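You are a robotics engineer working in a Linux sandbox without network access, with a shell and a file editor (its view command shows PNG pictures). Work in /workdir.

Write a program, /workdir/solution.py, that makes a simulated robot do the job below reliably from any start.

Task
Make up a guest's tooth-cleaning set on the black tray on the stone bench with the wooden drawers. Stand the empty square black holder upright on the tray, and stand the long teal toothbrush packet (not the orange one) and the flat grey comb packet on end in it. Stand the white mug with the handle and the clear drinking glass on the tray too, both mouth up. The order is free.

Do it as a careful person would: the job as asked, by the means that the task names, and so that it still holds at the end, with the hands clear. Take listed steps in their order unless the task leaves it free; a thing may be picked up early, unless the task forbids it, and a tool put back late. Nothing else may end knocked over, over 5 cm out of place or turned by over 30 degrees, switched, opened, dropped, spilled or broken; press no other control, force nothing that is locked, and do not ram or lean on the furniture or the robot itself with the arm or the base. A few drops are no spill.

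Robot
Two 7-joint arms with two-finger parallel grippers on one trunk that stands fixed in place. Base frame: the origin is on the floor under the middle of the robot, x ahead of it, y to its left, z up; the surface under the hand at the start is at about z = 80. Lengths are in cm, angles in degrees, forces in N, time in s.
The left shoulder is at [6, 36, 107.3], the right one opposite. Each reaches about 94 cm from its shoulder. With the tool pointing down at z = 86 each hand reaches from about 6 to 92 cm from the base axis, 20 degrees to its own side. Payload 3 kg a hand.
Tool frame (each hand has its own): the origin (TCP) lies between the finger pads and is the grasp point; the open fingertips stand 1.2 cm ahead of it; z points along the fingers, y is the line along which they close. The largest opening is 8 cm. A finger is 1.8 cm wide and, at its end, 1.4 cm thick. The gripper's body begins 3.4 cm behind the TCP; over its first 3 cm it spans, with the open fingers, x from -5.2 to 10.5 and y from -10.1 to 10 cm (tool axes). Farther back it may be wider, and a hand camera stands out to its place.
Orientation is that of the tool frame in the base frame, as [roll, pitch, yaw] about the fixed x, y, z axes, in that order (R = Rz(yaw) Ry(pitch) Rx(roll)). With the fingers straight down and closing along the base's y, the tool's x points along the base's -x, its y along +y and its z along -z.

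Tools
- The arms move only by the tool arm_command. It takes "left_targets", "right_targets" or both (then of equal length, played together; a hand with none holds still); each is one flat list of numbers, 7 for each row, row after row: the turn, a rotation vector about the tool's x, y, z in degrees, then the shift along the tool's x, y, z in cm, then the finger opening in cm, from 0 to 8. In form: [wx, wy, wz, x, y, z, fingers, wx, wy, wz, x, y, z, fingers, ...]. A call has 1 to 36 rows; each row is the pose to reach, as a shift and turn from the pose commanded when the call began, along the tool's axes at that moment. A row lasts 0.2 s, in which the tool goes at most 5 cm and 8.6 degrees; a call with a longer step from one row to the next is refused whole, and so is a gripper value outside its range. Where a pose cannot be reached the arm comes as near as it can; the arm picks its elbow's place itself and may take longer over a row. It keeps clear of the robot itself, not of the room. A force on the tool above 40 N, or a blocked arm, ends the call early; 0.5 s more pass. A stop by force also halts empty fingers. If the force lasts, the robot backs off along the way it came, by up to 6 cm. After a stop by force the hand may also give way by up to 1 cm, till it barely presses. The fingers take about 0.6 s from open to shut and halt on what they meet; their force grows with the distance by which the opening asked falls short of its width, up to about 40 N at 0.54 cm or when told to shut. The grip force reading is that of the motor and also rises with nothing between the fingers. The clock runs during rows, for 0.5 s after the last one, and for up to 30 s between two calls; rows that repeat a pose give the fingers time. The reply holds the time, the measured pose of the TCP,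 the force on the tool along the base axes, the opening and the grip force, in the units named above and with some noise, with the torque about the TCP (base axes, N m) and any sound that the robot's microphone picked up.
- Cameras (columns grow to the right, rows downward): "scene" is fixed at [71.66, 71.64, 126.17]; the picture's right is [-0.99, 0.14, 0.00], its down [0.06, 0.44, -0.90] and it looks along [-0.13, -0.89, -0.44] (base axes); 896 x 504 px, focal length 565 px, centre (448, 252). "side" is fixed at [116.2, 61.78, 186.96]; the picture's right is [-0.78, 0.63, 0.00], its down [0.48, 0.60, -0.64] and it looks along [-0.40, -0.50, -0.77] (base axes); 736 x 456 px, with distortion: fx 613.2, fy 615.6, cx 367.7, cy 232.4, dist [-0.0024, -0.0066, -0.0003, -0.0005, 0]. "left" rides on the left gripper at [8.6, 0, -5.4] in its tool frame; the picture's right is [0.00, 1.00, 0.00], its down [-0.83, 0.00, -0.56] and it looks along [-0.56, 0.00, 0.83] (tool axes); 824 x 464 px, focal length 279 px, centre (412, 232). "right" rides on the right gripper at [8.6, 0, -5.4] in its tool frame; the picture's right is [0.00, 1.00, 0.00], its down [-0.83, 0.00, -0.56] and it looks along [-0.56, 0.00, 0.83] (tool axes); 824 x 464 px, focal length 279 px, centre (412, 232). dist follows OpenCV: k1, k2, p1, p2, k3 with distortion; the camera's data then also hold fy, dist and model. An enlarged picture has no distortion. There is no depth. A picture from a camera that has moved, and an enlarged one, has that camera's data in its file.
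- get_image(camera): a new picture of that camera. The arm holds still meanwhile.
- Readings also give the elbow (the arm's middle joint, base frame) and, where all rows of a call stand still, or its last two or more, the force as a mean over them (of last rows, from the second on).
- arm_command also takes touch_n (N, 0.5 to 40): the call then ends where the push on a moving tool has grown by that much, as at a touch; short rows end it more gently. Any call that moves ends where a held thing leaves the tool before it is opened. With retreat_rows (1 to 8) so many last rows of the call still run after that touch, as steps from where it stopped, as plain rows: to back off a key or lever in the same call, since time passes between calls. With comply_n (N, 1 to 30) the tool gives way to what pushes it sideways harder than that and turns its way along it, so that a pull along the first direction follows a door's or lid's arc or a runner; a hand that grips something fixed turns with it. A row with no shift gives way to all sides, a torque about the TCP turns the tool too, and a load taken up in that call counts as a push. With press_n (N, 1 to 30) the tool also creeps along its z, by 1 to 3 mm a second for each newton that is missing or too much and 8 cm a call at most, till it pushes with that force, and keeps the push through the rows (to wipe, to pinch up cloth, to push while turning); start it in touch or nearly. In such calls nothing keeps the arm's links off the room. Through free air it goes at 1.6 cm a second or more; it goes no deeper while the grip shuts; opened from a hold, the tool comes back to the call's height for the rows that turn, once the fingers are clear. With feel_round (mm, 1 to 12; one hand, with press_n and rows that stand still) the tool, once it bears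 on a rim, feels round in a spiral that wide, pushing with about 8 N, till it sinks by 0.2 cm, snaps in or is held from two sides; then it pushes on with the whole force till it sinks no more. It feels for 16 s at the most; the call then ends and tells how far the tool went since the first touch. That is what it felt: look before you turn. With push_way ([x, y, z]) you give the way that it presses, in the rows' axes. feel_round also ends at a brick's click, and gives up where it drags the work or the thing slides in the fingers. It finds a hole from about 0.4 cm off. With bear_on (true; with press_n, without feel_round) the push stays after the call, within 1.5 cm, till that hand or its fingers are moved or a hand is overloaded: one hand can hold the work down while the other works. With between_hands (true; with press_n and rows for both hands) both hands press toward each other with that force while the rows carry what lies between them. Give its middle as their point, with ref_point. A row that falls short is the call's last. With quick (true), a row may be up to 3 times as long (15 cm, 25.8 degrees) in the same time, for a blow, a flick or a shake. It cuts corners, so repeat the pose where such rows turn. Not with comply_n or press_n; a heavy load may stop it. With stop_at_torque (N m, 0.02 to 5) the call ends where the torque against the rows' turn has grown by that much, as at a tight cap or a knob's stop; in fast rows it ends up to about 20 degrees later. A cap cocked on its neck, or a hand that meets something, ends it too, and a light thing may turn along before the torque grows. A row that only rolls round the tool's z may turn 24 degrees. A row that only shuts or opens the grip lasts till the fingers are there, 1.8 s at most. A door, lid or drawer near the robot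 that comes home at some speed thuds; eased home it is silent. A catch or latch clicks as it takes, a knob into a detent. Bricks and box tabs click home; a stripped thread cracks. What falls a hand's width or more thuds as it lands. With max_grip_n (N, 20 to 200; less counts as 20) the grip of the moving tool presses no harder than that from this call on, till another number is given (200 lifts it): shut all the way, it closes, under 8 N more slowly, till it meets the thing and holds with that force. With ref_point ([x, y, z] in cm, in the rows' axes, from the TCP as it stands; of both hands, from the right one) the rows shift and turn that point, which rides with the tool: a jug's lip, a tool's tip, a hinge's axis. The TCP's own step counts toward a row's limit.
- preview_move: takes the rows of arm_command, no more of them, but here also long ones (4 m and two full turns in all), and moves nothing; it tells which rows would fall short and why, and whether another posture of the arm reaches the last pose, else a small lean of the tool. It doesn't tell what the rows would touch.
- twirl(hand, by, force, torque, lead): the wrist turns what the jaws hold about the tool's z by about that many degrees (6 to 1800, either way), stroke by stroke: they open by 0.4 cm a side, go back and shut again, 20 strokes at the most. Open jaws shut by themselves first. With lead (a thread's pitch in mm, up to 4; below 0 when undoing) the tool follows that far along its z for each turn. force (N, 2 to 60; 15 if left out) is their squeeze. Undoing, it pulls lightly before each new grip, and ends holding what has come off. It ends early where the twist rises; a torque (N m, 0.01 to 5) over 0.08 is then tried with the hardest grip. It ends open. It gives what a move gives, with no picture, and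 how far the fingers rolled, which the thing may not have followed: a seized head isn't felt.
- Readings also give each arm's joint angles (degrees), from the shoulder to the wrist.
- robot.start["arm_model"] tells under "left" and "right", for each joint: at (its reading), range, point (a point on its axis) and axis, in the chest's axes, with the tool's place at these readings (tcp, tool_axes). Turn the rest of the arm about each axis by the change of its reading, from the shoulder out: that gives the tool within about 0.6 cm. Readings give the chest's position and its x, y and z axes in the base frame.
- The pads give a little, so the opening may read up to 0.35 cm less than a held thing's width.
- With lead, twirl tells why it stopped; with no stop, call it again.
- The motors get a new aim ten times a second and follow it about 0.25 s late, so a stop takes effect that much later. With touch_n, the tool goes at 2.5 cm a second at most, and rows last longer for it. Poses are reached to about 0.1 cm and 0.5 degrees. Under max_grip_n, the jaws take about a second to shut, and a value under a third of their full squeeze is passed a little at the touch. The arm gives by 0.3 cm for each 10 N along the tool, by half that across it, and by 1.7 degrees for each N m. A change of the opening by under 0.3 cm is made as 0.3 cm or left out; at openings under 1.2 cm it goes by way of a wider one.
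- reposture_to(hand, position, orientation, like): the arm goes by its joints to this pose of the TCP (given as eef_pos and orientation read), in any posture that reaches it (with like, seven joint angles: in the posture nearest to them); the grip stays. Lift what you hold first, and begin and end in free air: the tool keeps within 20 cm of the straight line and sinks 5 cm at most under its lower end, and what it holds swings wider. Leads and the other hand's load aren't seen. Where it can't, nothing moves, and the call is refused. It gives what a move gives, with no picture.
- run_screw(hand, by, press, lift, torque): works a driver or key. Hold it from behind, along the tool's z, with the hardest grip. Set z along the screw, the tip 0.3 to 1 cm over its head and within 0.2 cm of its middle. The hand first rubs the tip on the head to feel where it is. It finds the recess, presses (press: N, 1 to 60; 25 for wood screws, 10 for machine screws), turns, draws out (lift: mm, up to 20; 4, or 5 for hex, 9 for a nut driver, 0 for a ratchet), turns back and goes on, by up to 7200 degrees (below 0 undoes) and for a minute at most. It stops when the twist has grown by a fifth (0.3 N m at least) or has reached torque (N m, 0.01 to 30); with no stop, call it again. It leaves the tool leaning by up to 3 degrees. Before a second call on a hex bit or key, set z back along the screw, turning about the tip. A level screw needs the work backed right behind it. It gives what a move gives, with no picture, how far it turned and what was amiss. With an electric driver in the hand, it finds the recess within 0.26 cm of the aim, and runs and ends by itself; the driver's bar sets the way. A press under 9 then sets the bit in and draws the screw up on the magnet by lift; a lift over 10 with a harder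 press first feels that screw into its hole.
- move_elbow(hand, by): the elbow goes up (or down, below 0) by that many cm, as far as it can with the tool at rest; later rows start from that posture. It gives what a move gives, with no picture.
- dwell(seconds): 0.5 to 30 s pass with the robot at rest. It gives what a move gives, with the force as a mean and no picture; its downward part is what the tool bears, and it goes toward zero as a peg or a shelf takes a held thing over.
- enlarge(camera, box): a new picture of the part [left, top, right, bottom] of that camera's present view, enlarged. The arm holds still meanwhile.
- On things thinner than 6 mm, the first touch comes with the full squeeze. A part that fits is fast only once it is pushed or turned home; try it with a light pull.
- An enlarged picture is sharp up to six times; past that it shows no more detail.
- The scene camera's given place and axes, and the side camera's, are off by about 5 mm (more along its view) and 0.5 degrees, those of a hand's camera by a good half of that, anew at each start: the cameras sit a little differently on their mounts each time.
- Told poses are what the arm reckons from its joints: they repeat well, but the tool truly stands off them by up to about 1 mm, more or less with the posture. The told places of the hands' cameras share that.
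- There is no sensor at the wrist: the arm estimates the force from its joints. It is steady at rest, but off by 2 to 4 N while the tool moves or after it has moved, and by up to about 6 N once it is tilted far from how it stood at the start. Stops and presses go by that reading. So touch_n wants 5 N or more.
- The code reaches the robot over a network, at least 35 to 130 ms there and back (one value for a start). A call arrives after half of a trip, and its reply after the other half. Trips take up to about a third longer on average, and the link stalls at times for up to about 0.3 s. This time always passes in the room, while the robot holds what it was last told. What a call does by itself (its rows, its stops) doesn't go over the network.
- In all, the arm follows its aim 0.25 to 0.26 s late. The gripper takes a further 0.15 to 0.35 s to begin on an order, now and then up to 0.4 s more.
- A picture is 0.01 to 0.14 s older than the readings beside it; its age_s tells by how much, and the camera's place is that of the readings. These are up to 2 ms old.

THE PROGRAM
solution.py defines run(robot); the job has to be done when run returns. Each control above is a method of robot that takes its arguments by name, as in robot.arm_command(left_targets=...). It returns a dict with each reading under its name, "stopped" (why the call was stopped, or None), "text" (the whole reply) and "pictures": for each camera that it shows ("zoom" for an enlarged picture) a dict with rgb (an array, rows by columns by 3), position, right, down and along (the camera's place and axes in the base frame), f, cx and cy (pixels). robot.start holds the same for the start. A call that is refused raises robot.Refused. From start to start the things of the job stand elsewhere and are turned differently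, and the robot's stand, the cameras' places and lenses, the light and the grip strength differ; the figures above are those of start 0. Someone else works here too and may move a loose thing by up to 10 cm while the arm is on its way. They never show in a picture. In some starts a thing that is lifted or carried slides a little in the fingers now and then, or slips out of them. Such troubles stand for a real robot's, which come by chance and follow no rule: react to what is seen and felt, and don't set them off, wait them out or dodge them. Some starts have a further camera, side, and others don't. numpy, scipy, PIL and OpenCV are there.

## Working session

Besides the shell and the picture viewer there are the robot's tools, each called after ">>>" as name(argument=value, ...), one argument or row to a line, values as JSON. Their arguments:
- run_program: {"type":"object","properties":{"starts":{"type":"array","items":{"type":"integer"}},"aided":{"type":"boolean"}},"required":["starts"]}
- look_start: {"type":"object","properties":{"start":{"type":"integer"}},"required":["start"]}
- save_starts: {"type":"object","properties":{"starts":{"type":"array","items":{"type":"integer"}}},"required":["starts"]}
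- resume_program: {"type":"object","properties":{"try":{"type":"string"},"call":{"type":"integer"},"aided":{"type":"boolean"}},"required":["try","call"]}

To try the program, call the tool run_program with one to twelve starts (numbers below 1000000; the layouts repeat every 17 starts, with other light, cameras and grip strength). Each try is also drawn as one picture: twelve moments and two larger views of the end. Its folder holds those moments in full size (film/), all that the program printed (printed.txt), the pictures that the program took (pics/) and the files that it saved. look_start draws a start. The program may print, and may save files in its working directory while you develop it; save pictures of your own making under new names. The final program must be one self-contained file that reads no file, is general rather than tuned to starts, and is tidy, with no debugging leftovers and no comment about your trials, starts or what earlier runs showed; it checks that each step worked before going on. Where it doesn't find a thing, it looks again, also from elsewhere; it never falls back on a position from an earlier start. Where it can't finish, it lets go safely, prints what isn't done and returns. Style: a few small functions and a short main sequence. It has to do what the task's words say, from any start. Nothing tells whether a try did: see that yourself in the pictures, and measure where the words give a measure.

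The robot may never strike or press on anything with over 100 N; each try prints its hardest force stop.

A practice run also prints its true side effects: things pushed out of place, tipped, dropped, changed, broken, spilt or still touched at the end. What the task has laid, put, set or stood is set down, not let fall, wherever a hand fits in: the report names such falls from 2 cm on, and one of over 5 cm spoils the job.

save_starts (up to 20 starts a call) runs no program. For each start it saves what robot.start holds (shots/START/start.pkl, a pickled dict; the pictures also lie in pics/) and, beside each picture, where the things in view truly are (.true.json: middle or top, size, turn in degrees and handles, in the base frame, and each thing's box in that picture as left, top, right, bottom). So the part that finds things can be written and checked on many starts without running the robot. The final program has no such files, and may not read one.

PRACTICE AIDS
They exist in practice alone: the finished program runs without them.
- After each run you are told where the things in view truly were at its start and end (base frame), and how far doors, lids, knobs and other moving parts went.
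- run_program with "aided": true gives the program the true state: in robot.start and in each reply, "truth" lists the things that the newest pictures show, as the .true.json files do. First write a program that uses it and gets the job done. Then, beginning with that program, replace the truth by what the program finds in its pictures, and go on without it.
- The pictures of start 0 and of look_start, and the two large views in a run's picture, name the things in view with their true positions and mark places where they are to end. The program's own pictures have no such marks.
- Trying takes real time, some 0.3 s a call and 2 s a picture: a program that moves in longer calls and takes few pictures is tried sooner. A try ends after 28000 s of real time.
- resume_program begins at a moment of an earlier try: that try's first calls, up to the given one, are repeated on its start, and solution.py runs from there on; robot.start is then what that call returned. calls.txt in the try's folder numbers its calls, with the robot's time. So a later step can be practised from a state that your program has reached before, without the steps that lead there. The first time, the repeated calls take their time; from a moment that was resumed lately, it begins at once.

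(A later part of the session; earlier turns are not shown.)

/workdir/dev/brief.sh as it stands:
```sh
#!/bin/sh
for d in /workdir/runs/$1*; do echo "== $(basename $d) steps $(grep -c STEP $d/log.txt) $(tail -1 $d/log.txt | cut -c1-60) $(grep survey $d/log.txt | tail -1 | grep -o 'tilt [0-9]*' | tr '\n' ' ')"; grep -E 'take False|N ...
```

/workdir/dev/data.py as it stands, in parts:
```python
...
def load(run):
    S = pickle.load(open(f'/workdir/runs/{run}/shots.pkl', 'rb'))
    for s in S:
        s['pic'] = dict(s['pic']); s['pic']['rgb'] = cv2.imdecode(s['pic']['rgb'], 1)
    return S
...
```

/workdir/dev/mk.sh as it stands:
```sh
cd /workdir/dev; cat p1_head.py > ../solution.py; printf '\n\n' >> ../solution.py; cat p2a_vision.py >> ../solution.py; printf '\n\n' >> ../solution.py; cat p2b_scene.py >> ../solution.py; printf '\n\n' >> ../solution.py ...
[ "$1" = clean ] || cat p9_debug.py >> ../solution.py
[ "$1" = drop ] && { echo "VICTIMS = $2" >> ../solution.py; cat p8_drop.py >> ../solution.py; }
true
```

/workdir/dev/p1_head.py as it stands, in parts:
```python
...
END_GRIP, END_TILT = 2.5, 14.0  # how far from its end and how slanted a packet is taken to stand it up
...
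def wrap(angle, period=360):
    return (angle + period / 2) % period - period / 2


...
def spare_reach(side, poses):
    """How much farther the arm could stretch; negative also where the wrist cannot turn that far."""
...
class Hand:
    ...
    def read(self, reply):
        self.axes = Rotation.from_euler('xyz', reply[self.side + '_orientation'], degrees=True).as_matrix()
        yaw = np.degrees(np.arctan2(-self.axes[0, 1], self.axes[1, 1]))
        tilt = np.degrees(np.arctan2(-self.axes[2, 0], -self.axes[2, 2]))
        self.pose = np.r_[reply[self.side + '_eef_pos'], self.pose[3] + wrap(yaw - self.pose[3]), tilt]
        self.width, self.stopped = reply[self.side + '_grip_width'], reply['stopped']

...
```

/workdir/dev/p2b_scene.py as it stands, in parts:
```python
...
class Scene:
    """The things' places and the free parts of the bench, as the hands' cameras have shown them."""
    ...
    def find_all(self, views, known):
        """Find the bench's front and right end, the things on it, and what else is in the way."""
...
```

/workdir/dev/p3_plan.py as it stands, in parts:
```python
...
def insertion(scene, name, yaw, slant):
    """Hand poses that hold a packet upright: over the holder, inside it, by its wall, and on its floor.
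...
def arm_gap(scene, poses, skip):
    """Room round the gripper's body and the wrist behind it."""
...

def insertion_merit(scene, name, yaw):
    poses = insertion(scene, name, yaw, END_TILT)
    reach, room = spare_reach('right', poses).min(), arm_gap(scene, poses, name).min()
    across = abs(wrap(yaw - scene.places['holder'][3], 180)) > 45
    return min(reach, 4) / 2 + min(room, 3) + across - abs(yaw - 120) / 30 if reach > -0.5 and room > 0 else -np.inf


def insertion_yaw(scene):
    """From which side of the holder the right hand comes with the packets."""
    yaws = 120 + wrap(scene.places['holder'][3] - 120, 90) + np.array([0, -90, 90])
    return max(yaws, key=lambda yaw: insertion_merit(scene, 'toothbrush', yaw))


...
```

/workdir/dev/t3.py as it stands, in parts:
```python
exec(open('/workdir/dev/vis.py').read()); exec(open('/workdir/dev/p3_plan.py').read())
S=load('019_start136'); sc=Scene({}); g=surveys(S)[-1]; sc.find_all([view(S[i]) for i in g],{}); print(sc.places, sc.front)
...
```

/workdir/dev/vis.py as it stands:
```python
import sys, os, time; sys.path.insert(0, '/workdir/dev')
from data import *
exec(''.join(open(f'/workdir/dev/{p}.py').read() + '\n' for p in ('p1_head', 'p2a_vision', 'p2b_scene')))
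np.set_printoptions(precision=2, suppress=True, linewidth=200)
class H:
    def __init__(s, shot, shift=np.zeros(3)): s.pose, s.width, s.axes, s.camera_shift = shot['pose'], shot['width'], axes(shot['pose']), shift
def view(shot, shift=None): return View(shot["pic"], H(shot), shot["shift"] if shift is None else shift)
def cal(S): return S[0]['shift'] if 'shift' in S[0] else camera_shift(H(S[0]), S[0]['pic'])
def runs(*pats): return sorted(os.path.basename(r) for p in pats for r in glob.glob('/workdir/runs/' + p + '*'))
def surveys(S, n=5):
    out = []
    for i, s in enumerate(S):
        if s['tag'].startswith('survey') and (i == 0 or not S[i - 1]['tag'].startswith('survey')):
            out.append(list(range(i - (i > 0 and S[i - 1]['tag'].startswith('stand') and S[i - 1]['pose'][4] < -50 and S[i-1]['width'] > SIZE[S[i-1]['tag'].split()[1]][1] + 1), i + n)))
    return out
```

>>> run_program(
  starts=[219,220,221,222,223,224,225,226,227,228,229,230],
  aided=true,
)

```text
start 219: the program ran to its end; ended at 374 s after 165 calls; force stops 0; side effects: none; picture: runs/029_start219/film.png
truly, at the start (base frame, cm): amenity holder middle [81.0, 13.0, 84.8], turned 180.0 degrees; amenity tray top [76.7, -34.2, 80.3], turned 111.0 degrees; toothbrush packet middle [73.0, 29.0, 80.7], turned -90.0 degrees; spare amenity holder top [81.0, 13.0, 80.4], turned 180.0 degrees; comb packet middle [66.5, 21.1, 80.3], turned -85.0 degrees; tooth mug middle [79.2, 1.0, 84.7], turned 180.0 degrees; tumbler middle [64.3, 3.5, 84.6], turned -42.0 degrees; amenity tray middle [76.7, -34.2, 80.9], turned 111.0 degrees
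truly, at the end (base frame, cm): amenity holder middle [68.1, -34.2, 85.2], turned -150.0 degrees; amenity tray top [76.7, -34.2, 80.3], turned 111.0 degrees; toothbrush packet middle [69.2, -37.1, 92.2], turned -150.0 degrees; spare amenity holder top [68.1, -34.2, 80.8], turned -150.0 degrees; comb packet middle [66.8, -31.3, 90.3], turned 30.0 degrees; tooth mug middle [81.7, -28.2, 85.1], turned -180.0 degrees; tumbler middle [78.1, -37.2, 85.0], turned -44.0 degrees; amenity tray middle [76.7, -34.2, 80.9], turned 111.0 degrees
truly, parts that move: cup drawer slides from 0 (shut) to 380 (open) mm: 0 at the start, 0 to 0 on the way, 0 at the end; spare soap pump slides from 0 (shut) to 13 (open) mm: -0 at the start, -0 to -0 on the way, -0 at the end; tissue drawer slides from 0 (shut) to 380 (open) mm: 0 at the start, 0 to 0 on the way, 0 at the end; comb drawer slides from 0 (shut) to 380 (open) mm: 0 at the start, 0 to 0 on the way, 0 at the end; dental kit drawer slides from 0 (shut) to 380 (open) mm: 0 at the start, 0 to 0 on the way, 0 at the end
The set is made up.

start 220: the program ran to its end; ended at 369 s after 166 calls; force stops 0; side effects: none; picture: runs/029_start220/film.png
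truly, at the start (base frame, cm): amenity holder middle [76.0, 3.0, 84.8], turned -180.0 degrees; amenity tray top [71.8, -47.7, 80.3], turned -117.0 degrees; toothbrush packet middle [68.0, 19.0, 80.7], turned -90.0 degrees; spare amenity holder top [76.0, 3.0, 80.4], turned -180.0 degrees; comb packet middle [65.0, 11.0, 80.3], turned -90.0 degrees; tooth mug middle [74.2, -9.0, 84.7], turned 180.0 degrees; tumbler middle [61.3, 0.8, 84.6], turned 104.0 degrees; shower cap packet middle [88.0, 25.5, 80.5]; toothbrush packet middle [94.0, 12.0, 80.7], turned -88.0 degrees; amenity tray middle [71.8, -47.7, 80.9], turned -117.0 degrees; green-banded cup's bag middle [90.0, -10.9, 84.8]; spare soap pump middle [103.5, 4.1, 98.4], slid to -0.0 (shut 0.0, open 1.3); cup drawer middle [73.6, -2.0, 66.5], slid to 0.0 (shut 0.0, open 38.0); green-banded cup middle [90.0, -11.0, 84.2], turned 100.0 degrees; pump collar middle [104.0, 4.0, 88.5], turned -85.0 degrees
truly, at the end (base frame, cm): amenity holder middle [66.2, -41.2, 85.2], turned -140.0 degrees; amenity tray top [71.8, -47.7, 80.3], turned -117.0 degrees; toothbrush packet middle [68.0, -43.3, 92.2], turned 40.0 degrees; spare amenity holder top [66.2, -41.2, 80.8], turned -140.0 degrees; comb packet middle [64.2, -38.7, 90.3], turned 40.0 degrees; tooth mug middle [79.0, -47.8, 85.1], turned 151.0 degrees; tumbler middle [70.0, -50.5, 85.0], turned 102.0 degrees; amenity tray middle [71.8, -47.7, 80.9], turned -117.0 degrees
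truly, parts that move: spare soap pump slides from 0 (shut) to 13 (open) mm: -0 at the start, -0 to -0 on the way, -0 at the end; cup drawer slides from 0 (shut) to 380 (open) mm: 0 at the start, 0 to 0 on the way, 0 at the end; dental kit drawer slides from 0 (shut) to 380 (open) mm: 0 at the start, 0 to 0 on the way, 0 at the end; tissue drawer slides from 0 (shut) to 380 (open) mm: 0 at the start, 0 to 0 on the way, 0 at the end; comb drawer slides from 0 (shut) to 380 (open) mm: 0 at the start, 0 to 0 on the way, 0 at the end
The set is made up.

start 221: the program ran to its end; ended at 448 s after 206 calls; force stops 0; side effects: none; picture: runs/029_start221/film.png
truly, at the start (base frame, cm): amenity holder middle [81.0, 8.0, 84.8], turned 180.0 degrees; amenity tray top [76.3, -47.1, 80.3], turned -41.0 degrees; toothbrush packet middle [73.0, 24.0, 80.7], turned -90.0 degrees; spare amenity holder top [81.0, 8.0, 80.4], turned 180.0 degrees; comb packet middle [70.0, 16.0, 80.3], turned -90.0 degrees; tooth mug middle [80.4, -12.5, 84.7], turned 15.0 degrees; tumbler middle [62.8, -2.3, 84.6], turned 54.0 degrees; amenity tray middle [76.3, -47.1, 80.9], turned -41.0 degrees
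truly, at the end (base frame, cm): amenity holder middle [79.1, -39.2, 85.2], turned 140.0 degrees; amenity tray top [76.3, -47.1, 80.3], turned -41.0 degrees; toothbrush packet middle [81.4, -41.7, 92.2], turned -130.0 degrees; spare amenity holder top [79.1, -39.2, 80.8], turned 140.0 degrees; comb packet middle [76.0, -37.3, 90.3], turned 50.0 degrees; tooth mug middle [68.9, -50.2, 85.1], turned 53.0 degrees; tumbler middle [78.6, -50.2, 85.0], turned 80.0 degrees; amenity tray middle [76.3, -47.1, 80.9], turned -41.0 degrees
truly, parts that move: spare soap pump slides from 0 (shut) to 13 (open) mm: -0 at the start, -0 to -0 on the way, -0 at the end; comb drawer slides from 0 (shut) to 380 (open) mm: 0 at the start, 0 to 0 on the way, 0 at the end; cup drawer slides from 0 (shut) to 380 (open) mm: 0 at the start, 0 to 0 on the way, 0 at the end; dental kit drawer slides from 0 (shut) to 380 (open) mm: 0 at the start, 0 to 0 on the way, 0 at the end; tissue drawer slides from 0 (shut) to 380 (open) mm: 0 at the start, 0 to 0 on the way, 0 at the end
The set is made up.

start 222: the program ran to its end; ended at 403 s after 182 calls; force stops 0; side effects: none; picture: runs/029_start222/film.png
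truly, at the start (base frame, cm): amenity holder middle [76.0, 13.0, 84.8], turned 180.0 degrees; amenity tray top [74.3, -38.3, 80.3], turned -68.0 degrees; toothbrush packet middle [68.0, 29.0, 80.7], turned -90.0 degrees; spare amenity holder top [76.0, 13.0, 80.4], turned 180.0 degrees; comb packet middle [65.0, 21.0, 80.3], turned -90.0 degrees; tooth mug middle [71.6, -9.6, 84.7], turned 4.0 degrees; tumbler middle [61.2, 7.0, 84.6], turned -151.0 degrees; amenity tray middle [74.3, -38.3, 80.9], turned -68.0 degrees
truly, at the end (base frame, cm): amenity holder middle [66.1, -39.2, 85.2], turned -150.0 degrees; amenity tray top [74.3, -38.3, 80.3], turned -68.0 degrees; toothbrush packet middle [67.1, -41.8, 92.2], turned 30.0 degrees; spare amenity holder top [66.1, -39.2, 80.8], turned -150.0 degrees; comb packet middle [64.4, -36.5, 90.3], turned 30.0 degrees; tooth mug middle [82.2, -33.6, 85.1], turned -41.0 degrees; tumbler middle [75.6, -42.3, 85.0], turned -152.0 degrees; amenity tray middle [74.3, -38.3, 80.9], turned -68.0 degrees
truly, parts that move: cup drawer slides from 0 (shut) to 380 (open) mm: 0 at the start, 0 to 0 on the way, 0 at the end; comb drawer slides from 0 (shut) to 380 (open) mm: 0 at the start, 0 to 0 on the way, 0 at the end; spare soap pump slides from 0 (shut) to 13 (open) mm: -0 at the start, -0 to -0 on the way, -0 at the end; dental kit drawer slides from 0 (shut) to 380 (open) mm: 0 at the start, 0 to 0 on the way, 0 at the end; tissue drawer slides from 0 (shut) to 380 (open) mm: 0 at the start, 0 to 0 on the way, 0 at the end
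The set is made up.

start 223: the program ran to its end; ended at 304 s after 144 calls; force stops 0; side effects: none; picture: runs/029_start223/film.png
truly, at the start (base frame, cm): amenity holder middle [76.0, 3.0, 84.8], turned 180.0 degrees; amenity tray top [64.7, -28.7, 80.3], turned 84.0 degrees; toothbrush packet middle [68.0, 19.0, 80.7], turned -90.0 degrees; comb packet middle [65.0, 13.5, 80.3], turned 89.0 degrees; tooth mug middle [74.2, -9.0, 84.7], turned 180.0 degrees; tumbler middle [61.6, 0.4, 84.6], turned 72.0 degrees; shower cap packet middle [88.0, 25.5, 80.5]; amenity tray middle [64.7, -28.7, 80.9], turned 84.0 degrees; toothbrush packet middle [94.0, 12.0, 80.7], turned -88.0 degrees; blue-banded cup's bag middle [89.0, -23.1, 84.8]; blue-banded cup middle [89.0, -23.0, 84.2], turned 30.0 degrees; spare soap pump middle [103.5, 4.1, 98.4], slid to -0.0 (shut 0.0, open 1.3); dental kit drawer middle [73.6, 40.1, 66.5], slid to 0.0 (shut 0.0, open 38.0); cup drawer middle [73.6, -2.0, 66.5], slid to 0.0 (shut 0.0, open 38.0); sponge middle [102.0, 26.5, 81.6]; pump collar middle [104.0, 4.0, 88.5], turned -85.0 degrees
truly, at the end (base frame, cm): amenity holder middle [57.2, -24.8, 85.2], turned -170.0 degrees; amenity tray top [64.7, -28.7, 80.3], turned 84.0 degrees; toothbrush packet middle [57.4, -27.7, 92.2], turned 10.0 degrees; spare amenity holder top [57.2, -24.8, 80.8], turned -170.0 degrees; comb packet middle [56.4, -21.7, 90.3], turned -170.0 degrees; tooth mug middle [71.7, -26.5, 85.1], turned -176.0 degrees; tumbler middle [64.3, -31.8, 85.0], turned 67.0 degrees; amenity tray middle [64.7, -28.7, 80.9], turned 84.0 degrees
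truly, parts that move: spare soap pump slides from 0 (shut) to 13 (open) mm: -0 at the start, -0 to -0 on the way, -0 at the end; dental kit drawer slides from 0 (shut) to 380 (open) mm: 0 at the start, 0 to 0 on the way, 0 at the end; cup drawer slides from 0 (shut) to 380 (open) mm: 0 at the start, 0 to 0 on the way, 0 at the end; comb drawer slides from 0 (shut) to 380 (open) mm: 0 at the start, 0 to 0 on the way, 0 at the end; tissue drawer slides from 0 (shut) to 380 (open) mm: 0 at the start, 0 to 0 on the way, 0 at the end
The set is made up.

start 224: the program ran to its end; ended at 368 s after 169 calls; force stops 0; side effects: none; picture: runs/029_start224/film.png
truly, at the start (base frame, cm): amenity holder middle [76.0, 13.0, 84.8], turned -180.0 degrees; amenity tray top [72.2, -33.5, 80.3], turned 109.0 degrees; toothbrush packet middle [68.0, 29.0, 80.7], turned -90.0 degrees; spare amenity holder top [76.0, 13.0, 80.4], turned -180.0 degrees; comb packet middle [65.0, 21.0, 80.3], turned -90.0 degrees; tooth mug middle [72.4, -4.1, 84.7], turned -50.0 degrees; tumbler middle [57.9, -0.5, 84.6], turned -2.0 degrees; amenity tray middle [72.2, -33.5, 80.9], turned 109.0 degrees; blue-banded cup's bag middle [89.0, -13.0, 84.8]; blue-banded cup middle [89.0, -13.0, 84.2], turned 30.0 degrees
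truly, at the end (base frame, cm): amenity holder middle [63.5, -33.4, 85.2], turned -150.0 degrees; amenity tray top [72.2, -33.5, 80.3], turned 109.0 degrees; toothbrush packet middle [64.6, -36.1, 92.2], turned 30.0 degrees; spare amenity holder top [63.5, -33.4, 80.8], turned -150.0 degrees; comb packet middle [61.5, -30.9, 90.3], turned 30.0 degrees; tooth mug middle [80.0, -29.0, 85.1], turned -46.0 degrees; tumbler middle [73.1, -37.5, 85.0], turned 0.0 degrees; amenity tray middle [72.2, -33.5, 80.9], turned 109.0 degrees
truly, parts that move: cup drawer slides from 0 (shut) to 380 (open) mm: 0 at the start, 0 to 0 on the way, 0 at the end; comb drawer slides from 0 (shut) to 380 (open) mm: 0 at the start, 0 to 0 on the way, 0 at the end; spare soap pump slides from 0 (shut) to 13 (open) mm: -0 at the start, -0 to -0 on the way, -0 at the end; dental kit drawer slides from 0 (shut) to 380 (open) mm: 0 at the start, 0 to 0 on the way, 0 at the end; tissue drawer slides from 0 (shut) to 380 (open) mm: 0 at the start, 0 to 0 on the way, 0 at the end
The set is made up.

start 225: the program ran to its end; ended at 360 s after 168 calls; force stops 0; side effects: none; picture: runs/029_start225/film.png
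truly, at the start (base frame, cm): amenity holder middle [76.0, 13.0, 84.8], turned -180.0 degrees; amenity tray top [67.6, -31.9, 80.3], turned -81.0 degrees; toothbrush packet middle [68.0, 29.0, 80.7], turned -90.0 degrees; spare amenity holder top [76.0, 13.0, 80.4], turned -180.0 degrees; comb packet middle [65.0, 21.0, 80.3], turned -90.0 degrees; tooth mug middle [60.5, -5.5, 84.7], turned -118.0 degrees; tumbler middle [57.7, 8.5, 84.6], turned -38.0 degrees; amenity tray middle [67.6, -31.9, 80.9], turned -81.0 degrees
truly, at the end (base frame, cm): amenity holder middle [59.4, -30.5, 85.2], turned -160.0 degrees; amenity tray top [67.6, -31.9, 80.3], turned -81.0 degrees; toothbrush packet middle [60.1, -33.2, 92.2], turned 20.0 degrees; spare amenity holder top [59.4, -30.5, 80.8], turned -160.0 degrees; comb packet middle [58.2, -27.6, 90.3], turned 20.0 degrees; tooth mug middle [75.4, -28.3, 85.1], turned -88.0 degrees; tumbler middle [68.4, -35.4, 85.0], turned -38.0 degrees; amenity tray middle [67.6, -31.9, 80.9], turned -81.0 degrees
truly, parts that move: cup drawer slides from 0 (shut) to 380 (open) mm: 0 at the start, 0 to 0 on the way, 0 at the end; comb drawer slides from 0 (shut) to 380 (open) mm: 0 at the start, 0 to 0 on the way, 0 at the end; spare soap pump slides from 0 (shut) to 13 (open) mm: -0 at the start, -0 to -0 on the way, -0 at the end; dental kit drawer slides from 0 (shut) to 380 (open) mm: 0 at the start, 0 to 0 on the way, 0 at the end; tissue drawer slides from 0 (shut) to 380 (open) mm: 0 at the start, 0 to 0 on the way, 0 at the end
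The set is made up.

start 226: the program ran to its end; ended at 322 s after 142 calls; force stops 0; side effects: none; picture: runs/029_start226/film.png
truly, at the start (base frame, cm): amenity holder middle [76.0, 3.0, 84.8], turned 180.0 degrees; amenity tray top [69.4, -55.9, 80.3], turned -73.0 degrees; toothbrush packet middle [68.0, 19.0, 80.7], turned -90.0 degrees; spare amenity holder top [76.0, 3.0, 80.4], turned 180.0 degrees; comb packet middle [65.0, 11.0, 80.3], turned -90.0 degrees; tooth mug middle [58.9, -19.1, 84.7], turned 168.0 degrees; tumbler middle [57.1, 2.1, 84.6], turned 111.0 degrees; shower cap packet middle [88.0, 25.5, 80.5]; amenity tray middle [69.4, -55.9, 80.9], turned -73.0 degrees; toothbrush packet middle [94.0, 12.0, 80.7], turned -88.0 degrees; spare soap pump middle [103.5, 4.1, 98.4], slid to -0.0 (shut 0.0, open 1.3); green-banded cup's bag middle [90.0, -11.0, 84.8]; green-banded cup middle [90.0, -11.0, 84.2], turned 100.0 degrees; blue-banded cup's bag middle [89.0, -23.1, 84.8]; blue-banded cup middle [89.0, -23.0, 84.2], turned 30.0 degrees; cup drawer middle [73.6, -2.0, 66.5], slid to 0.0 (shut 0.0, open 38.0)
truly, at the end (base frame, cm): amenity holder middle [60.9, -55.3, 85.2], turned -149.0 degrees; amenity tray top [69.4, -55.9, 80.3], turned -73.0 degrees; toothbrush packet middle [62.2, -57.7, 92.2], turned 30.0 degrees; spare amenity holder top [60.9, -55.3, 80.8], turned -149.0 degrees; comb packet middle [59.5, -52.5, 90.3], turned 31.0 degrees; tooth mug middle [74.8, -49.8, 85.1], turned 172.0 degrees; tumbler middle [70.7, -58.9, 85.0], turned 109.0 degrees; amenity tray middle [69.4, -55.9, 80.9], turned -73.0 degrees
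truly, parts that move: spare soap pump slides from 0 (shut) to 13 (open) mm: -0 at the start, -0 to -0 on the way, -0 at the end; cup drawer slides from 0 (shut) to 380 (open) mm: 0 at the start, 0 to 0 on the way, 0 at the end; comb drawer slides from 0 (shut) to 380 (open) mm: 0 at the start, 0 to 0 on the way, 0 at the end; dental kit drawer slides from 0 (shut) to 380 (open) mm: 0 at the start, 0 to 0 on the way, 0 at the end; tissue drawer slides from 0 (shut) to 380 (open) mm: 0 at the start, 0 to 0 on the way, 0 at the end
The set is made up.

start 227: the program ran to its end; ended at 376 s after 170 calls; force stops 0; side effects: none; picture: runs/029_start227/film.png
truly, at the start (base frame, cm): amenity holder middle [76.0, 8.0, 84.8], turned 180.0 degrees; amenity tray top [71.2, -47.7, 80.3], turned -41.0 degrees; toothbrush packet middle [68.0, 24.0, 80.7], turned -90.0 degrees; spare amenity holder top [76.0, 8.0, 80.4], turned 180.0 degrees; comb packet middle [65.0, 16.0, 80.3], turned -90.0 degrees; tooth mug middle [74.2, -4.0, 84.7], turned 180.0 degrees; tumbler middle [61.2, 7.5, 84.6], turned 123.0 degrees; shower cap packet middle [88.0, 30.5, 80.5]; amenity tray middle [71.2, -47.7, 80.9], turned -41.0 degrees; toothbrush packet middle [94.0, 17.0, 80.7], turned -88.0 degrees; green-banded cup's bag middle [90.0, -6.0, 84.8]; green-banded cup middle [90.0, -6.0, 84.2], turned 100.0 degrees; cup drawer middle [73.6, 3.0, 66.5], slid to 0.0 (shut 0.0, open 38.0); blue-banded cup's bag middle [89.0, -18.1, 84.8]; blue-banded cup middle [89.0, -18.0, 84.2], turned 30.0 degrees; spare soap pump middle [103.5, 9.1, 98.4], slid to -0.0 (shut 0.0, open 1.3)
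truly, at the end (base frame, cm): amenity holder middle [74.1, -39.3, 85.2], turned -150.0 degrees; amenity tray top [71.2, -47.7, 80.3], turned -41.0 degrees; toothbrush packet middle [75.5, -41.9, 92.2], turned 30.0 degrees; spare amenity holder top [74.1, -39.3, 80.8], turned -150.0 degrees; comb packet middle [72.8, -36.4, 90.3], turned 29.0 degrees; tooth mug middle [62.6, -49.8, 85.1], turned 81.0 degrees; tumbler middle [73.4, -50.3, 85.0], turned 129.0 degrees; amenity tray middle [71.2, -47.7, 80.9], turned -41.0 degrees
truly, parts that move: cup drawer slides from 0 (shut) to 380 (open) mm: 0 at the start, 0 to 0 on the way, 0 at the end; spare soap pump slides from 0 (shut) to 13 (open) mm: -0 at the start, -0 to -0 on the way, -0 at the end; comb drawer slides from 0 (shut) to 380 (open) mm: 0 at the start, 0 to 0 on the way, 0 at the end; dental kit drawer slides from 0 (shut) to 380 (open) mm: 0 at the start, 0 to 0 on the way, 0 at the end; tissue drawer slides from 0 (shut) to 380 (open) mm: 0 at the start, 0 to 0 on the way, 0 at the end
The set is made up.

start 228: the program ran to its end; ended at 393 s after 183 calls; force stops 0; side effects: none; picture: runs/029_start228/film.png
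truly, at the start (base frame, cm): amenity holder middle [76.0, 13.0, 84.8], turned 180.0 degrees; amenity tray top [65.2, -23.1, 80.3], turned 158.0 degrees; toothbrush packet middle [68.0, 29.0, 80.7], turned -90.0 degrees; spare amenity holder top [76.0, 13.0, 80.4], turned 180.0 degrees; comb packet middle [65.0, 21.0, 80.3], turned -90.0 degrees; tooth mug middle [74.2, 1.0, 84.7], turned 180.0 degrees; tumbler middle [58.2, 5.2, 84.6], turned 73.0 degrees; amenity tray middle [65.2, -23.1, 80.9], turned 158.0 degrees; blue-banded cup's bag middle [89.0, -13.1, 84.8]; blue-banded cup middle [89.0, -13.0, 84.2], turned 30.0 degrees
truly, at the end (base frame, cm): amenity holder middle [65.1, -14.5, 85.2], turned 170.0 degrees; amenity tray top [65.2, -23.1, 80.3], turned 158.0 degrees; toothbrush packet middle [62.5, -14.3, 92.2], turned -100.0 degrees; spare amenity holder top [65.1, -14.5, 80.8], turned 170.0 degrees; comb packet middle [64.5, -17.6, 90.3], turned -10.0 degrees; tooth mug middle [58.4, -27.9, 85.1], turned 99.0 degrees; tumbler middle [68.6, -25.0, 85.0], turned 71.0 degrees; amenity tray middle [65.2, -23.1, 80.9], turned 158.0 degrees
truly, parts that move: comb drawer slides from 0 (shut) to 380 (open) mm: 0 at the start, 0 to 0 on the way, 0 at the end; cup drawer slides from 0 (shut) to 380 (open) mm: 0 at the start, 0 to 0 on the way, 0 at the end; spare soap pump slides from 0 (shut) to 13 (open) mm: -0 at the start, -0 to -0 on the way, -0 at the end; dental kit drawer slides from 0 (shut) to 380 (open) mm: 0 at the start, 0 to 0 on the way, 0 at the end; tissue drawer slides from 0 (shut) to 380 (open) mm: 0 at the start, 0 to 0 on the way, 0 at the end
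The set is made up.

start 229: the program ran to its end; ended at 314 s after 146 calls; force stops 0; side effects: none; picture: runs/029_start229/film.png
truly, at the start (base frame, cm): amenity holder middle [76.0, 8.0, 84.8], turned -180.0 degrees; amenity tray top [65.2, -30.9, 80.3], turned -21.0 degrees; toothbrush packet middle [68.0, 24.0, 80.7], turned -90.0 degrees; spare amenity holder top [76.0, 8.0, 80.4], turned -180.0 degrees; comb packet middle [65.0, 16.0, 80.3], turned -90.0 degrees; tooth mug middle [74.2, -4.0, 84.7], turned 180.0 degrees; tumbler middle [62.2, 3.7, 84.6], turned 13.0 degrees; amenity tray middle [65.2, -30.9, 80.9], turned -21.0 degrees; blue-banded cup's bag middle [89.0, -18.0, 84.8]; blue-banded cup middle [89.0, -18.0, 84.2], turned 30.0 degrees; green-banded cup middle [90.0, -6.0, 84.2], turned 100.0 degrees; green-banded cup's bag middle [90.0, -5.9, 84.8]; shower cap packet middle [88.0, 30.5, 80.5]; spare soap pump middle [103.5, 9.1, 98.4], slid to -0.0 (shut 0.0, open 1.3); toothbrush packet middle [94.0, 17.0, 80.7], turned -88.0 degrees; comb drawer middle [73.6, -39.1, 66.5], slid to 0.0 (shut 0.0, open 38.0)
truly, at the end (base frame, cm): amenity holder middle [65.2, -22.1, 85.2], turned 160.0 degrees; amenity tray top [65.2, -30.9, 80.3], turned -22.0 degrees; toothbrush packet middle [68.1, -23.6, 92.2], turned 70.0 degrees; spare amenity holder top [65.2, -22.1, 80.8], turned 160.0 degrees; comb packet middle [61.7, -20.9, 90.3], turned 70.0 degrees; tooth mug middle [58.1, -35.8, 85.1], turned 101.0 degrees; tumbler middle [68.5, -31.9, 85.0], turned 13.0 degrees; amenity tray middle [65.2, -30.9, 80.9], turned -22.0 degrees
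truly, parts that move: spare soap pump slides from 0 (shut) to 13 (open) mm: -0 at the start, -0 to -0 on the way, -0 at the end; comb drawer slides from 0 (shut) to 380 (open) mm: 0 at the start, 0 to 0 on the way, 0 at the end; cup drawer slides from 0 (shut) to 380 (open) mm: 0 at the start, 0 to 0 on the way, 0 at the end; dental kit drawer slides from 0 (shut) to 380 (open) mm: 0 at the start, 0 to 0 on the way, 0 at the end; tissue drawer slides from 0 (shut) to 380 (open) mm: 0 at the start, 0 to 0 on the way, 0 at the end
The set is made up.

start 230: the program ran to its end; ended at 371 s after 166 calls; force stops 0; side effects: none; picture: runs/029_start230/film.png
truly, at the start (base frame, cm): amenity holder middle [74.2, 10.0, 84.8], turned -1.0 degrees; amenity tray top [66.4, -30.1, 80.3], turned 153.0 degrees; toothbrush packet middle [68.0, 29.0, 80.7], turned -90.0 degrees; spare amenity holder top [74.2, 10.0, 80.4], turned -1.0 degrees; comb packet middle [65.0, 21.0, 80.3], turned -90.0 degrees; tooth mug middle [73.4, -4.7, 84.7], turned -9.0 degrees; tumbler middle [63.4, 6.2, 84.6], turned 7.0 degrees; amenity tray middle [66.4, -30.1, 80.9], turned 153.0 degrees; blue-banded cup's bag middle [89.0, -13.1, 84.8]; blue-banded cup middle [89.0, -13.0, 84.2], turned 30.0 degrees; green-banded cup middle [90.0, -1.0, 84.2], turned 100.0 degrees; green-banded cup's bag middle [90.0, -1.0, 84.8]; comb drawer middle [73.6, -34.2, 66.5], slid to 0.0 (shut 0.0, open 38.0)
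truly, at the end (base frame, cm): amenity holder middle [67.1, -21.5, 85.2], turned -150.0 degrees; amenity tray top [66.4, -30.1, 80.3], turned 153.0 degrees; toothbrush packet middle [68.1, -24.2, 92.2], turned -151.0 degrees; spare amenity holder top [67.1, -21.5, 80.8], turned -150.0 degrees; comb packet middle [65.5, -18.8, 90.3], turned 29.0 degrees; tooth mug middle [60.9, -36.5, 85.1], turned -22.0 degrees; tumbler middle [69.4, -31.5, 85.0], turned 7.0 degrees; amenity tray middle [66.4, -30.1, 80.9], turned 153.0 degrees
truly, parts that move: comb drawer slides from 0 (shut) to 380 (open) mm: 0 at the start, 0 to 0 on the way, 0 at the end; cup drawer slides from 0 (shut) to 380 (open) mm: 0 at the start, 0 to 0 on the way, 0 at the end; spare soap pump slides from 0 (shut) to 13 (open) mm: -0 at the start, -0 to -0 on the way, -0 at the end; dental kit drawer slides from 0 (shut) to 380 (open) mm: 0 at the start, 0 to 0 on the way, 0 at the end; tissue drawer slides from 0 (shut) to 380 (open) mm: 0 at the start, 0 to 0 on the way, 0 at the end
The set is made up.
```

```bash
cd /workdir; sh dev/brief.sh 029 170 6; cut -c1-200 runs/029_start228/log.txt | grep -v again | tail -22
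```

```text
== 029_start219 steps 6 DONE [] tilt 83 tilt 93 
== 029_start220 steps 6 DONE [] tilt 88 tilt 93 
   move failed right [ 67.48 -19.32  92.41 109.6    0.1 ] [ 65.3 -30.2  92.6 118.3  -0.1] stopped in row 12 (right hand): the held thing left the tool; the commanded pose
== 029_start221 steps 8 DONE [] tilt 87 tilt 95 
   again 15 glass [0.08 0.31] MOVED
   take False 3.06 84.7
   sag 23 glass SLID true [  6.58 -18.99   4.3 ] rim 0.3
   move failed right [ 71.88 -15.82  92.16  10.6   -0.2 ] [67.8 -4.7 92.2  0.1 -0.2] stopped in row 5 (right hand): the held thing left the tool; the commanded pose is no
== 029_start222 steps 7 DONE [] tilt 88 tilt 94 
   again 15 glass [0.07 0.33] MOVED
   take False 2.98 81.9
== 029_start223 steps 5 DONE [] tilt 85 tilt 94 
== 029_start224 steps 6 DONE [] tilt 88 tilt 94 
   lower 0.91
== 029_start225 steps 6 DONE [] tilt 88 tilt 95 
   lower 1.22
== 029_start226 steps 5 DONE [] tilt 89 tilt 93 
== 029_start227 steps 6 DONE [] tilt 85 tilt 91 
   sag 16 glass SLID true [  7.52 -35.61   4.3 ] rim 0.8
   lower 1.66
   lower 1.15
== 029_start228 steps 7 DONE [] tilt 90 tilt 87 
   again 24 holder [0.04 0.32] MOVED
   take False 3.0 128.2
== 029_start229 steps 5 DONE [] tilt 88 tilt 92 
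== 029_start230 steps 6 DONE [] tilt 86 tilt 95 
   move failed right [ 59.48  -3.98 110.88  65.61 -45.6 ] [ 58.   8. 112.   0.  -5.] None ['right hand out of reach, approached as far as the arm can: row 13 (row 13: the
   lower 0.18
survey 39 53.0 -56.0 tr 0.38 0.1/1 | ho 0.29 0.1/1 | mu 0.37 0.1/1 | gl 0.37 0.1/0 | to 0.37 0.1/1 | co 0.50 0.2/0 10.4s
STEP stand_packet right comb grasp [57.9 21.  81.5 -0.2 14. ] goal [ 57.6   4.   99.5 140.  -76. ] z 84.5 2.4s
   lower -0.02
   take True 3.47 213.6
   slant 42 14.0 90 -76.0
   lower -0.08
   lower 0.3
survey 49 53.0 -57.0 tr 0.35 0.1/0 | ho 0.25 0.1/0 | mu 0.34 0.1/1 | gl 0.33 0.1/0 | to 0.37 0.0/1 | co* 0.44 0.3/0 tilt 87 21.0s
STEP carry left toothbrush grasp [68.  29.  81.4  1.1  0. ] goal [ 63.   12.   80.7 -90.    0. ] z 85.0 1.5s
   lower -0.08
   take True 4.6 283.2
   lower 0.21
survey 56 53.0 -57.0 tr 0.37 0.2/0 | ho 0.23 0.2/0 | mu 0.36 0.1/1 | gl 0.33 0.1/0 | to 0.41 0.1/0 | co* 0.41 0.7/0 tilt 87 18.8s
STEP stand_packet right toothbrush grasp [63.1  3.5 81.5 90.2 14. ] goal [ 62.8   5.  103.3 125.  -76. ] z 84.5 0.0s
   lower 0.08
   take True 4.6 337.3
   slant 59 14.5 90 -76.0
   lower -0.02
   lower 0.07
survey 66 53.0 -57.0 tr 0.32 0.1/1 | ho 0.20 0.1/0 | mu 0.32 0.1/1 | gl 0.33 0.1/0 | to* 0.37 0.2/0 tilt 90 | co* 0.31 0.4/0 tilt 87 8.4s
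DONE []
```

```bash
cd /workdir/dev; python3 - <<'EOF'
s=open('p3_plan.py').read()
old=s[s.index("def insertion_merit("):s.index("def insertion_yaw(")]
new='''def insertion_merit(scene, name, yaw):
    """Best with reach and room to spare, across the holder's width and parallel to a packet that is already in."""
    poses = insertion(scene, name, yaw, END_TILT)
    reach, room = spare_reach('right', poses).min(), arm_gap(scene, poses, name).min()
    across = {other: abs(wrap(yaw - place[3], 180)) > 45 for other, place in scene.places.items()}
    merit = min(reach, 4) / 2 + min(room, 3) + across['holder'] - 3 * any(across[other] for other in scene.standing)
    return merit - abs(yaw - 120) / 30 if reach > -0.5 and room > 0 else -np.inf


'''
s=s.replace(old,new)
open('p3_plan.py','w').write(s)
EOF
cat > ev_entry.py <<'EOF'
exec(open('/workdir/dev/vis.py').read()); exec(open('/workdir/dev/p3_plan.py').read())
for run in runs(*sys.argv[1:]):
    S=load(run); G=surveys(S); sc=Scene({})
    ins=[i for i,s in enumerate(S) if s['tag'].startswith('insert')]
    g=[g for g in G if g[0]>ins[0]][0]; first=S[ins[0]]['tag'].split()[1]
    sc.attempts.update([first]); sc.standing={first}
    sc.find_all([view(S[i]) for i in g],{n:p for n,p in S[g[-1]]['places'].items()})
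    yaws = 120 + wrap(sc.places['holder'][3] - 120, 90) + np.array([0, -90, 90])
    print(run,first,'used',round(S[ins[0]]['pose'][3]),round(S[ins[-1]]['pose'][3]),'seen',sc.places[first][3:].round(),'now',round(insertion_yaw(sc)),yaws.round(),np.array([insertion_merit(sc,'toothbrush',y) for y in yaws]))
EOF
export OMP_NUM_THREADS=1; (timeout 550 python3 ev_entry.py 029 > /tmp/a.txt &  timeout 550 python3 ev_entry.py 028 > /tmp/b.txt; wait); cat /tmp/a.txt /tmp/b.txt
```

```text
029_start219 toothbrush used 120 120 seen [113. -94.   1.] now 120 [120.  30. 210.] [5.99 -inf -inf]
029_start220 toothbrush used 130 130 seen [129. -95.  -2.] now 130 [130.  40. 220.] [5.67 -inf -inf]
029_start221 toothbrush used 140 142 seen [131. -94.  -1.] now 142 [142.  52. 232.] [4.26 -inf -inf]
029_start222 toothbrush used 120 120 seen [123. -92.   2.] now 120 [120.  30. 210.] [5.99 -inf -inf]
029_start223 toothbrush used 100 100 seen [102. -95.  -0.] now 100 [100.  10. 190.] [5.33 -inf -inf]
029_start224 toothbrush used 120 120 seen [300. -88.   0.] now 120 [120.  30. 210.] [5.98 -inf -inf]
029_start225 toothbrush used 110 108 seen [-73. -87.   1.] now 108 [108.  18. 198.] [5.59 -inf -inf]
029_start226 toothbrush used 120 121 seen [-52. -91.  -1.] now 121 [121.  31. 211.] [ 5.97 -3.5   -inf]
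029_start227 toothbrush used 120 119 seen [299. -79.   3.] now 119 [119.  29. 209.] [5.98 -inf -inf]
029_start228 comb used 81 170 seen [ 81. -91.   2.] now 170 [ 80. -10. 170.] [-inf -inf 0.34]
029_start229 toothbrush used 160 160 seen [161. -94.   0.] now 160 [160.  70. 250.] [ 3.68 -1.27  -inf]
029_start230 toothbrush used 118 120 seen [114. -90.   1.] now 120 [120.  30. 210.] [  6. -inf -inf]
028_start120 toothbrush used 118 118 seen [121. -93.   1.] now 118 [118.  28. 208.] [5.94 -inf -inf]
028_start142 toothbrush used 120 121 seen [120. -94.  -2.] now 121 [121.  31. 211.] [5.97 -inf -inf]
028_start205 toothbrush used 118 118 seen [299. -86.  -1.] now 118 [118.  28. 208.] [5.92 -inf -inf]
028_start207 toothbrush used 120 120 seen [120. -92.  -1.] now 120 [120.  30. 210.] [  6. -inf -inf]
028_start211 toothbrush used 149 149 seen [148. -94.  -1.] now 149 [149.  59. 239.] [5.04 -inf -inf]
028_start212 toothbrush used 160 159 seen [161. -95.  -0.] now 160 [160.  70. 250.] [3.68 -inf -inf]
028_start213 toothbrush used 150 150 seen [152. -94.  -1.] now 150 [150.  60. 240.] [3.99 -inf -inf]
028_start214 toothbrush used 99 98 seen [-85. -84.   5.] now 97 [ 97.   7. 187.] [5.24 -inf -inf]
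028_start215 toothbrush used 80 82 seen [255. -86.   1.] now 81 [ 81.  -9. 171.] [4.71 -inf -inf]
028_start216 toothbrush used 91 91 seen [271. -87.   0.] now 91 [ 91.   1. 181.] [5.04 -inf -inf]
028_start217 toothbrush used 130 130 seen [130. -92.   1.] now 130 [130.  40. 220.] [5.67 -inf -inf]
028_start218 toothbrush used 110 111 seen [292. -85.   1.] now 110 [110.  20. 200.] [5.68 -inf -inf]
```

```bash
cd /workdir/dev; python3 - <<'EOF'
import re
for p in ('p1_head','p2a_vision','p2b_scene','p3_plan'):
    s=open(p+'.py').read().strip('\n')+'\n'
    open(p+'.py','w').write(s)
EOF
sh mk.sh clean; mkdir -p old30; cp p1_head.py p2a_vision.py p2b_scene.py p3_plan.py old30/; cd ..; wc -l solution.py; awk 'length>120' solution.py; python3 - <<'EOF'
import re,ast
s=open('/workdir/solution.py').read(); t=ast.parse(s)
print('triple blank', len(re.findall(r'\n\n\n\n',s)), 'open(' in s, 'truth' in s, 'pickle' in s)
names=[n.name for n in ast.walk(t) if isinstance(n,(ast.FunctionDef,ast.ClassDef))]+re.findall(r'^([A-Z_]+)\b',s,re.M)
print([n for n in names if len(re.findall(r'\b'+n+r'\b',s))<2])
EOF
grep -n '#' solution.py | cut -c1-150
```

```text
996 solution.py
triple blank 0 False False False
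[]
21:SIZE = {  # length, width, height
28:COLOUR = {  # log brightness, green over red and blue over green, relative to the bench; and the tolerances
32:SLOTS = np.array([(8.1, -3.2), (0.0, 3.6), (-8.5, -3.6)])  # on the tray; the holder takes the first
37:STATIONS = (  # for the right hand's camera: a round of the bench, and a second one if something is missing
40:WRIST = 20.7  # behind the TCP
41:SAFE_Z = 110.0  # an empty hand travels this high
42:CARRY_HEIGHTS = (4.3, 12.0)  # of a thing's underside: over the tray's rim, or else over the vessels too
43:GENTLY = {'step': 2.0, 'turn': 5.0}  # a row's shift and turn with a thing in the hand
45:END_GRIP, END_TILT = 2.5, 14.0  # how far from its end and how slanted a packet is taken to stand it up
46:END_AHEAD = {'toothbrush': 0.6, 'comb': 1.3}  # how far ahead of the TCP it then lies
47:WALL_GAP, WALL_LEAN = 0.5, 2.0  # a packet is let go this near to the holder's wall and leaning towards it
49:BLURS = (6, 6, 2.5, 2.5, 1, 1, 1)  # pixels, from a coarse to a fine look
50:FOUND = 0.18  # the least match at which a thing counts as seen
56:# ---------------------------------------------------------------- geometry
167:# ---------------------------------------------------------------- one arm
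245:# ---------------------------------------------------------------- seeing
452:    tint, span = ((0, 2, 0), 12) if name == 'toothbrush' else ((1, -2, 0), len(slants))  # teal end, or grey all along
458:# ---------------------------------------------------------------- what stands where
646:# ---------------------------------------------------------------- planning
852:# ---------------------------------------------------------------- the steps
```

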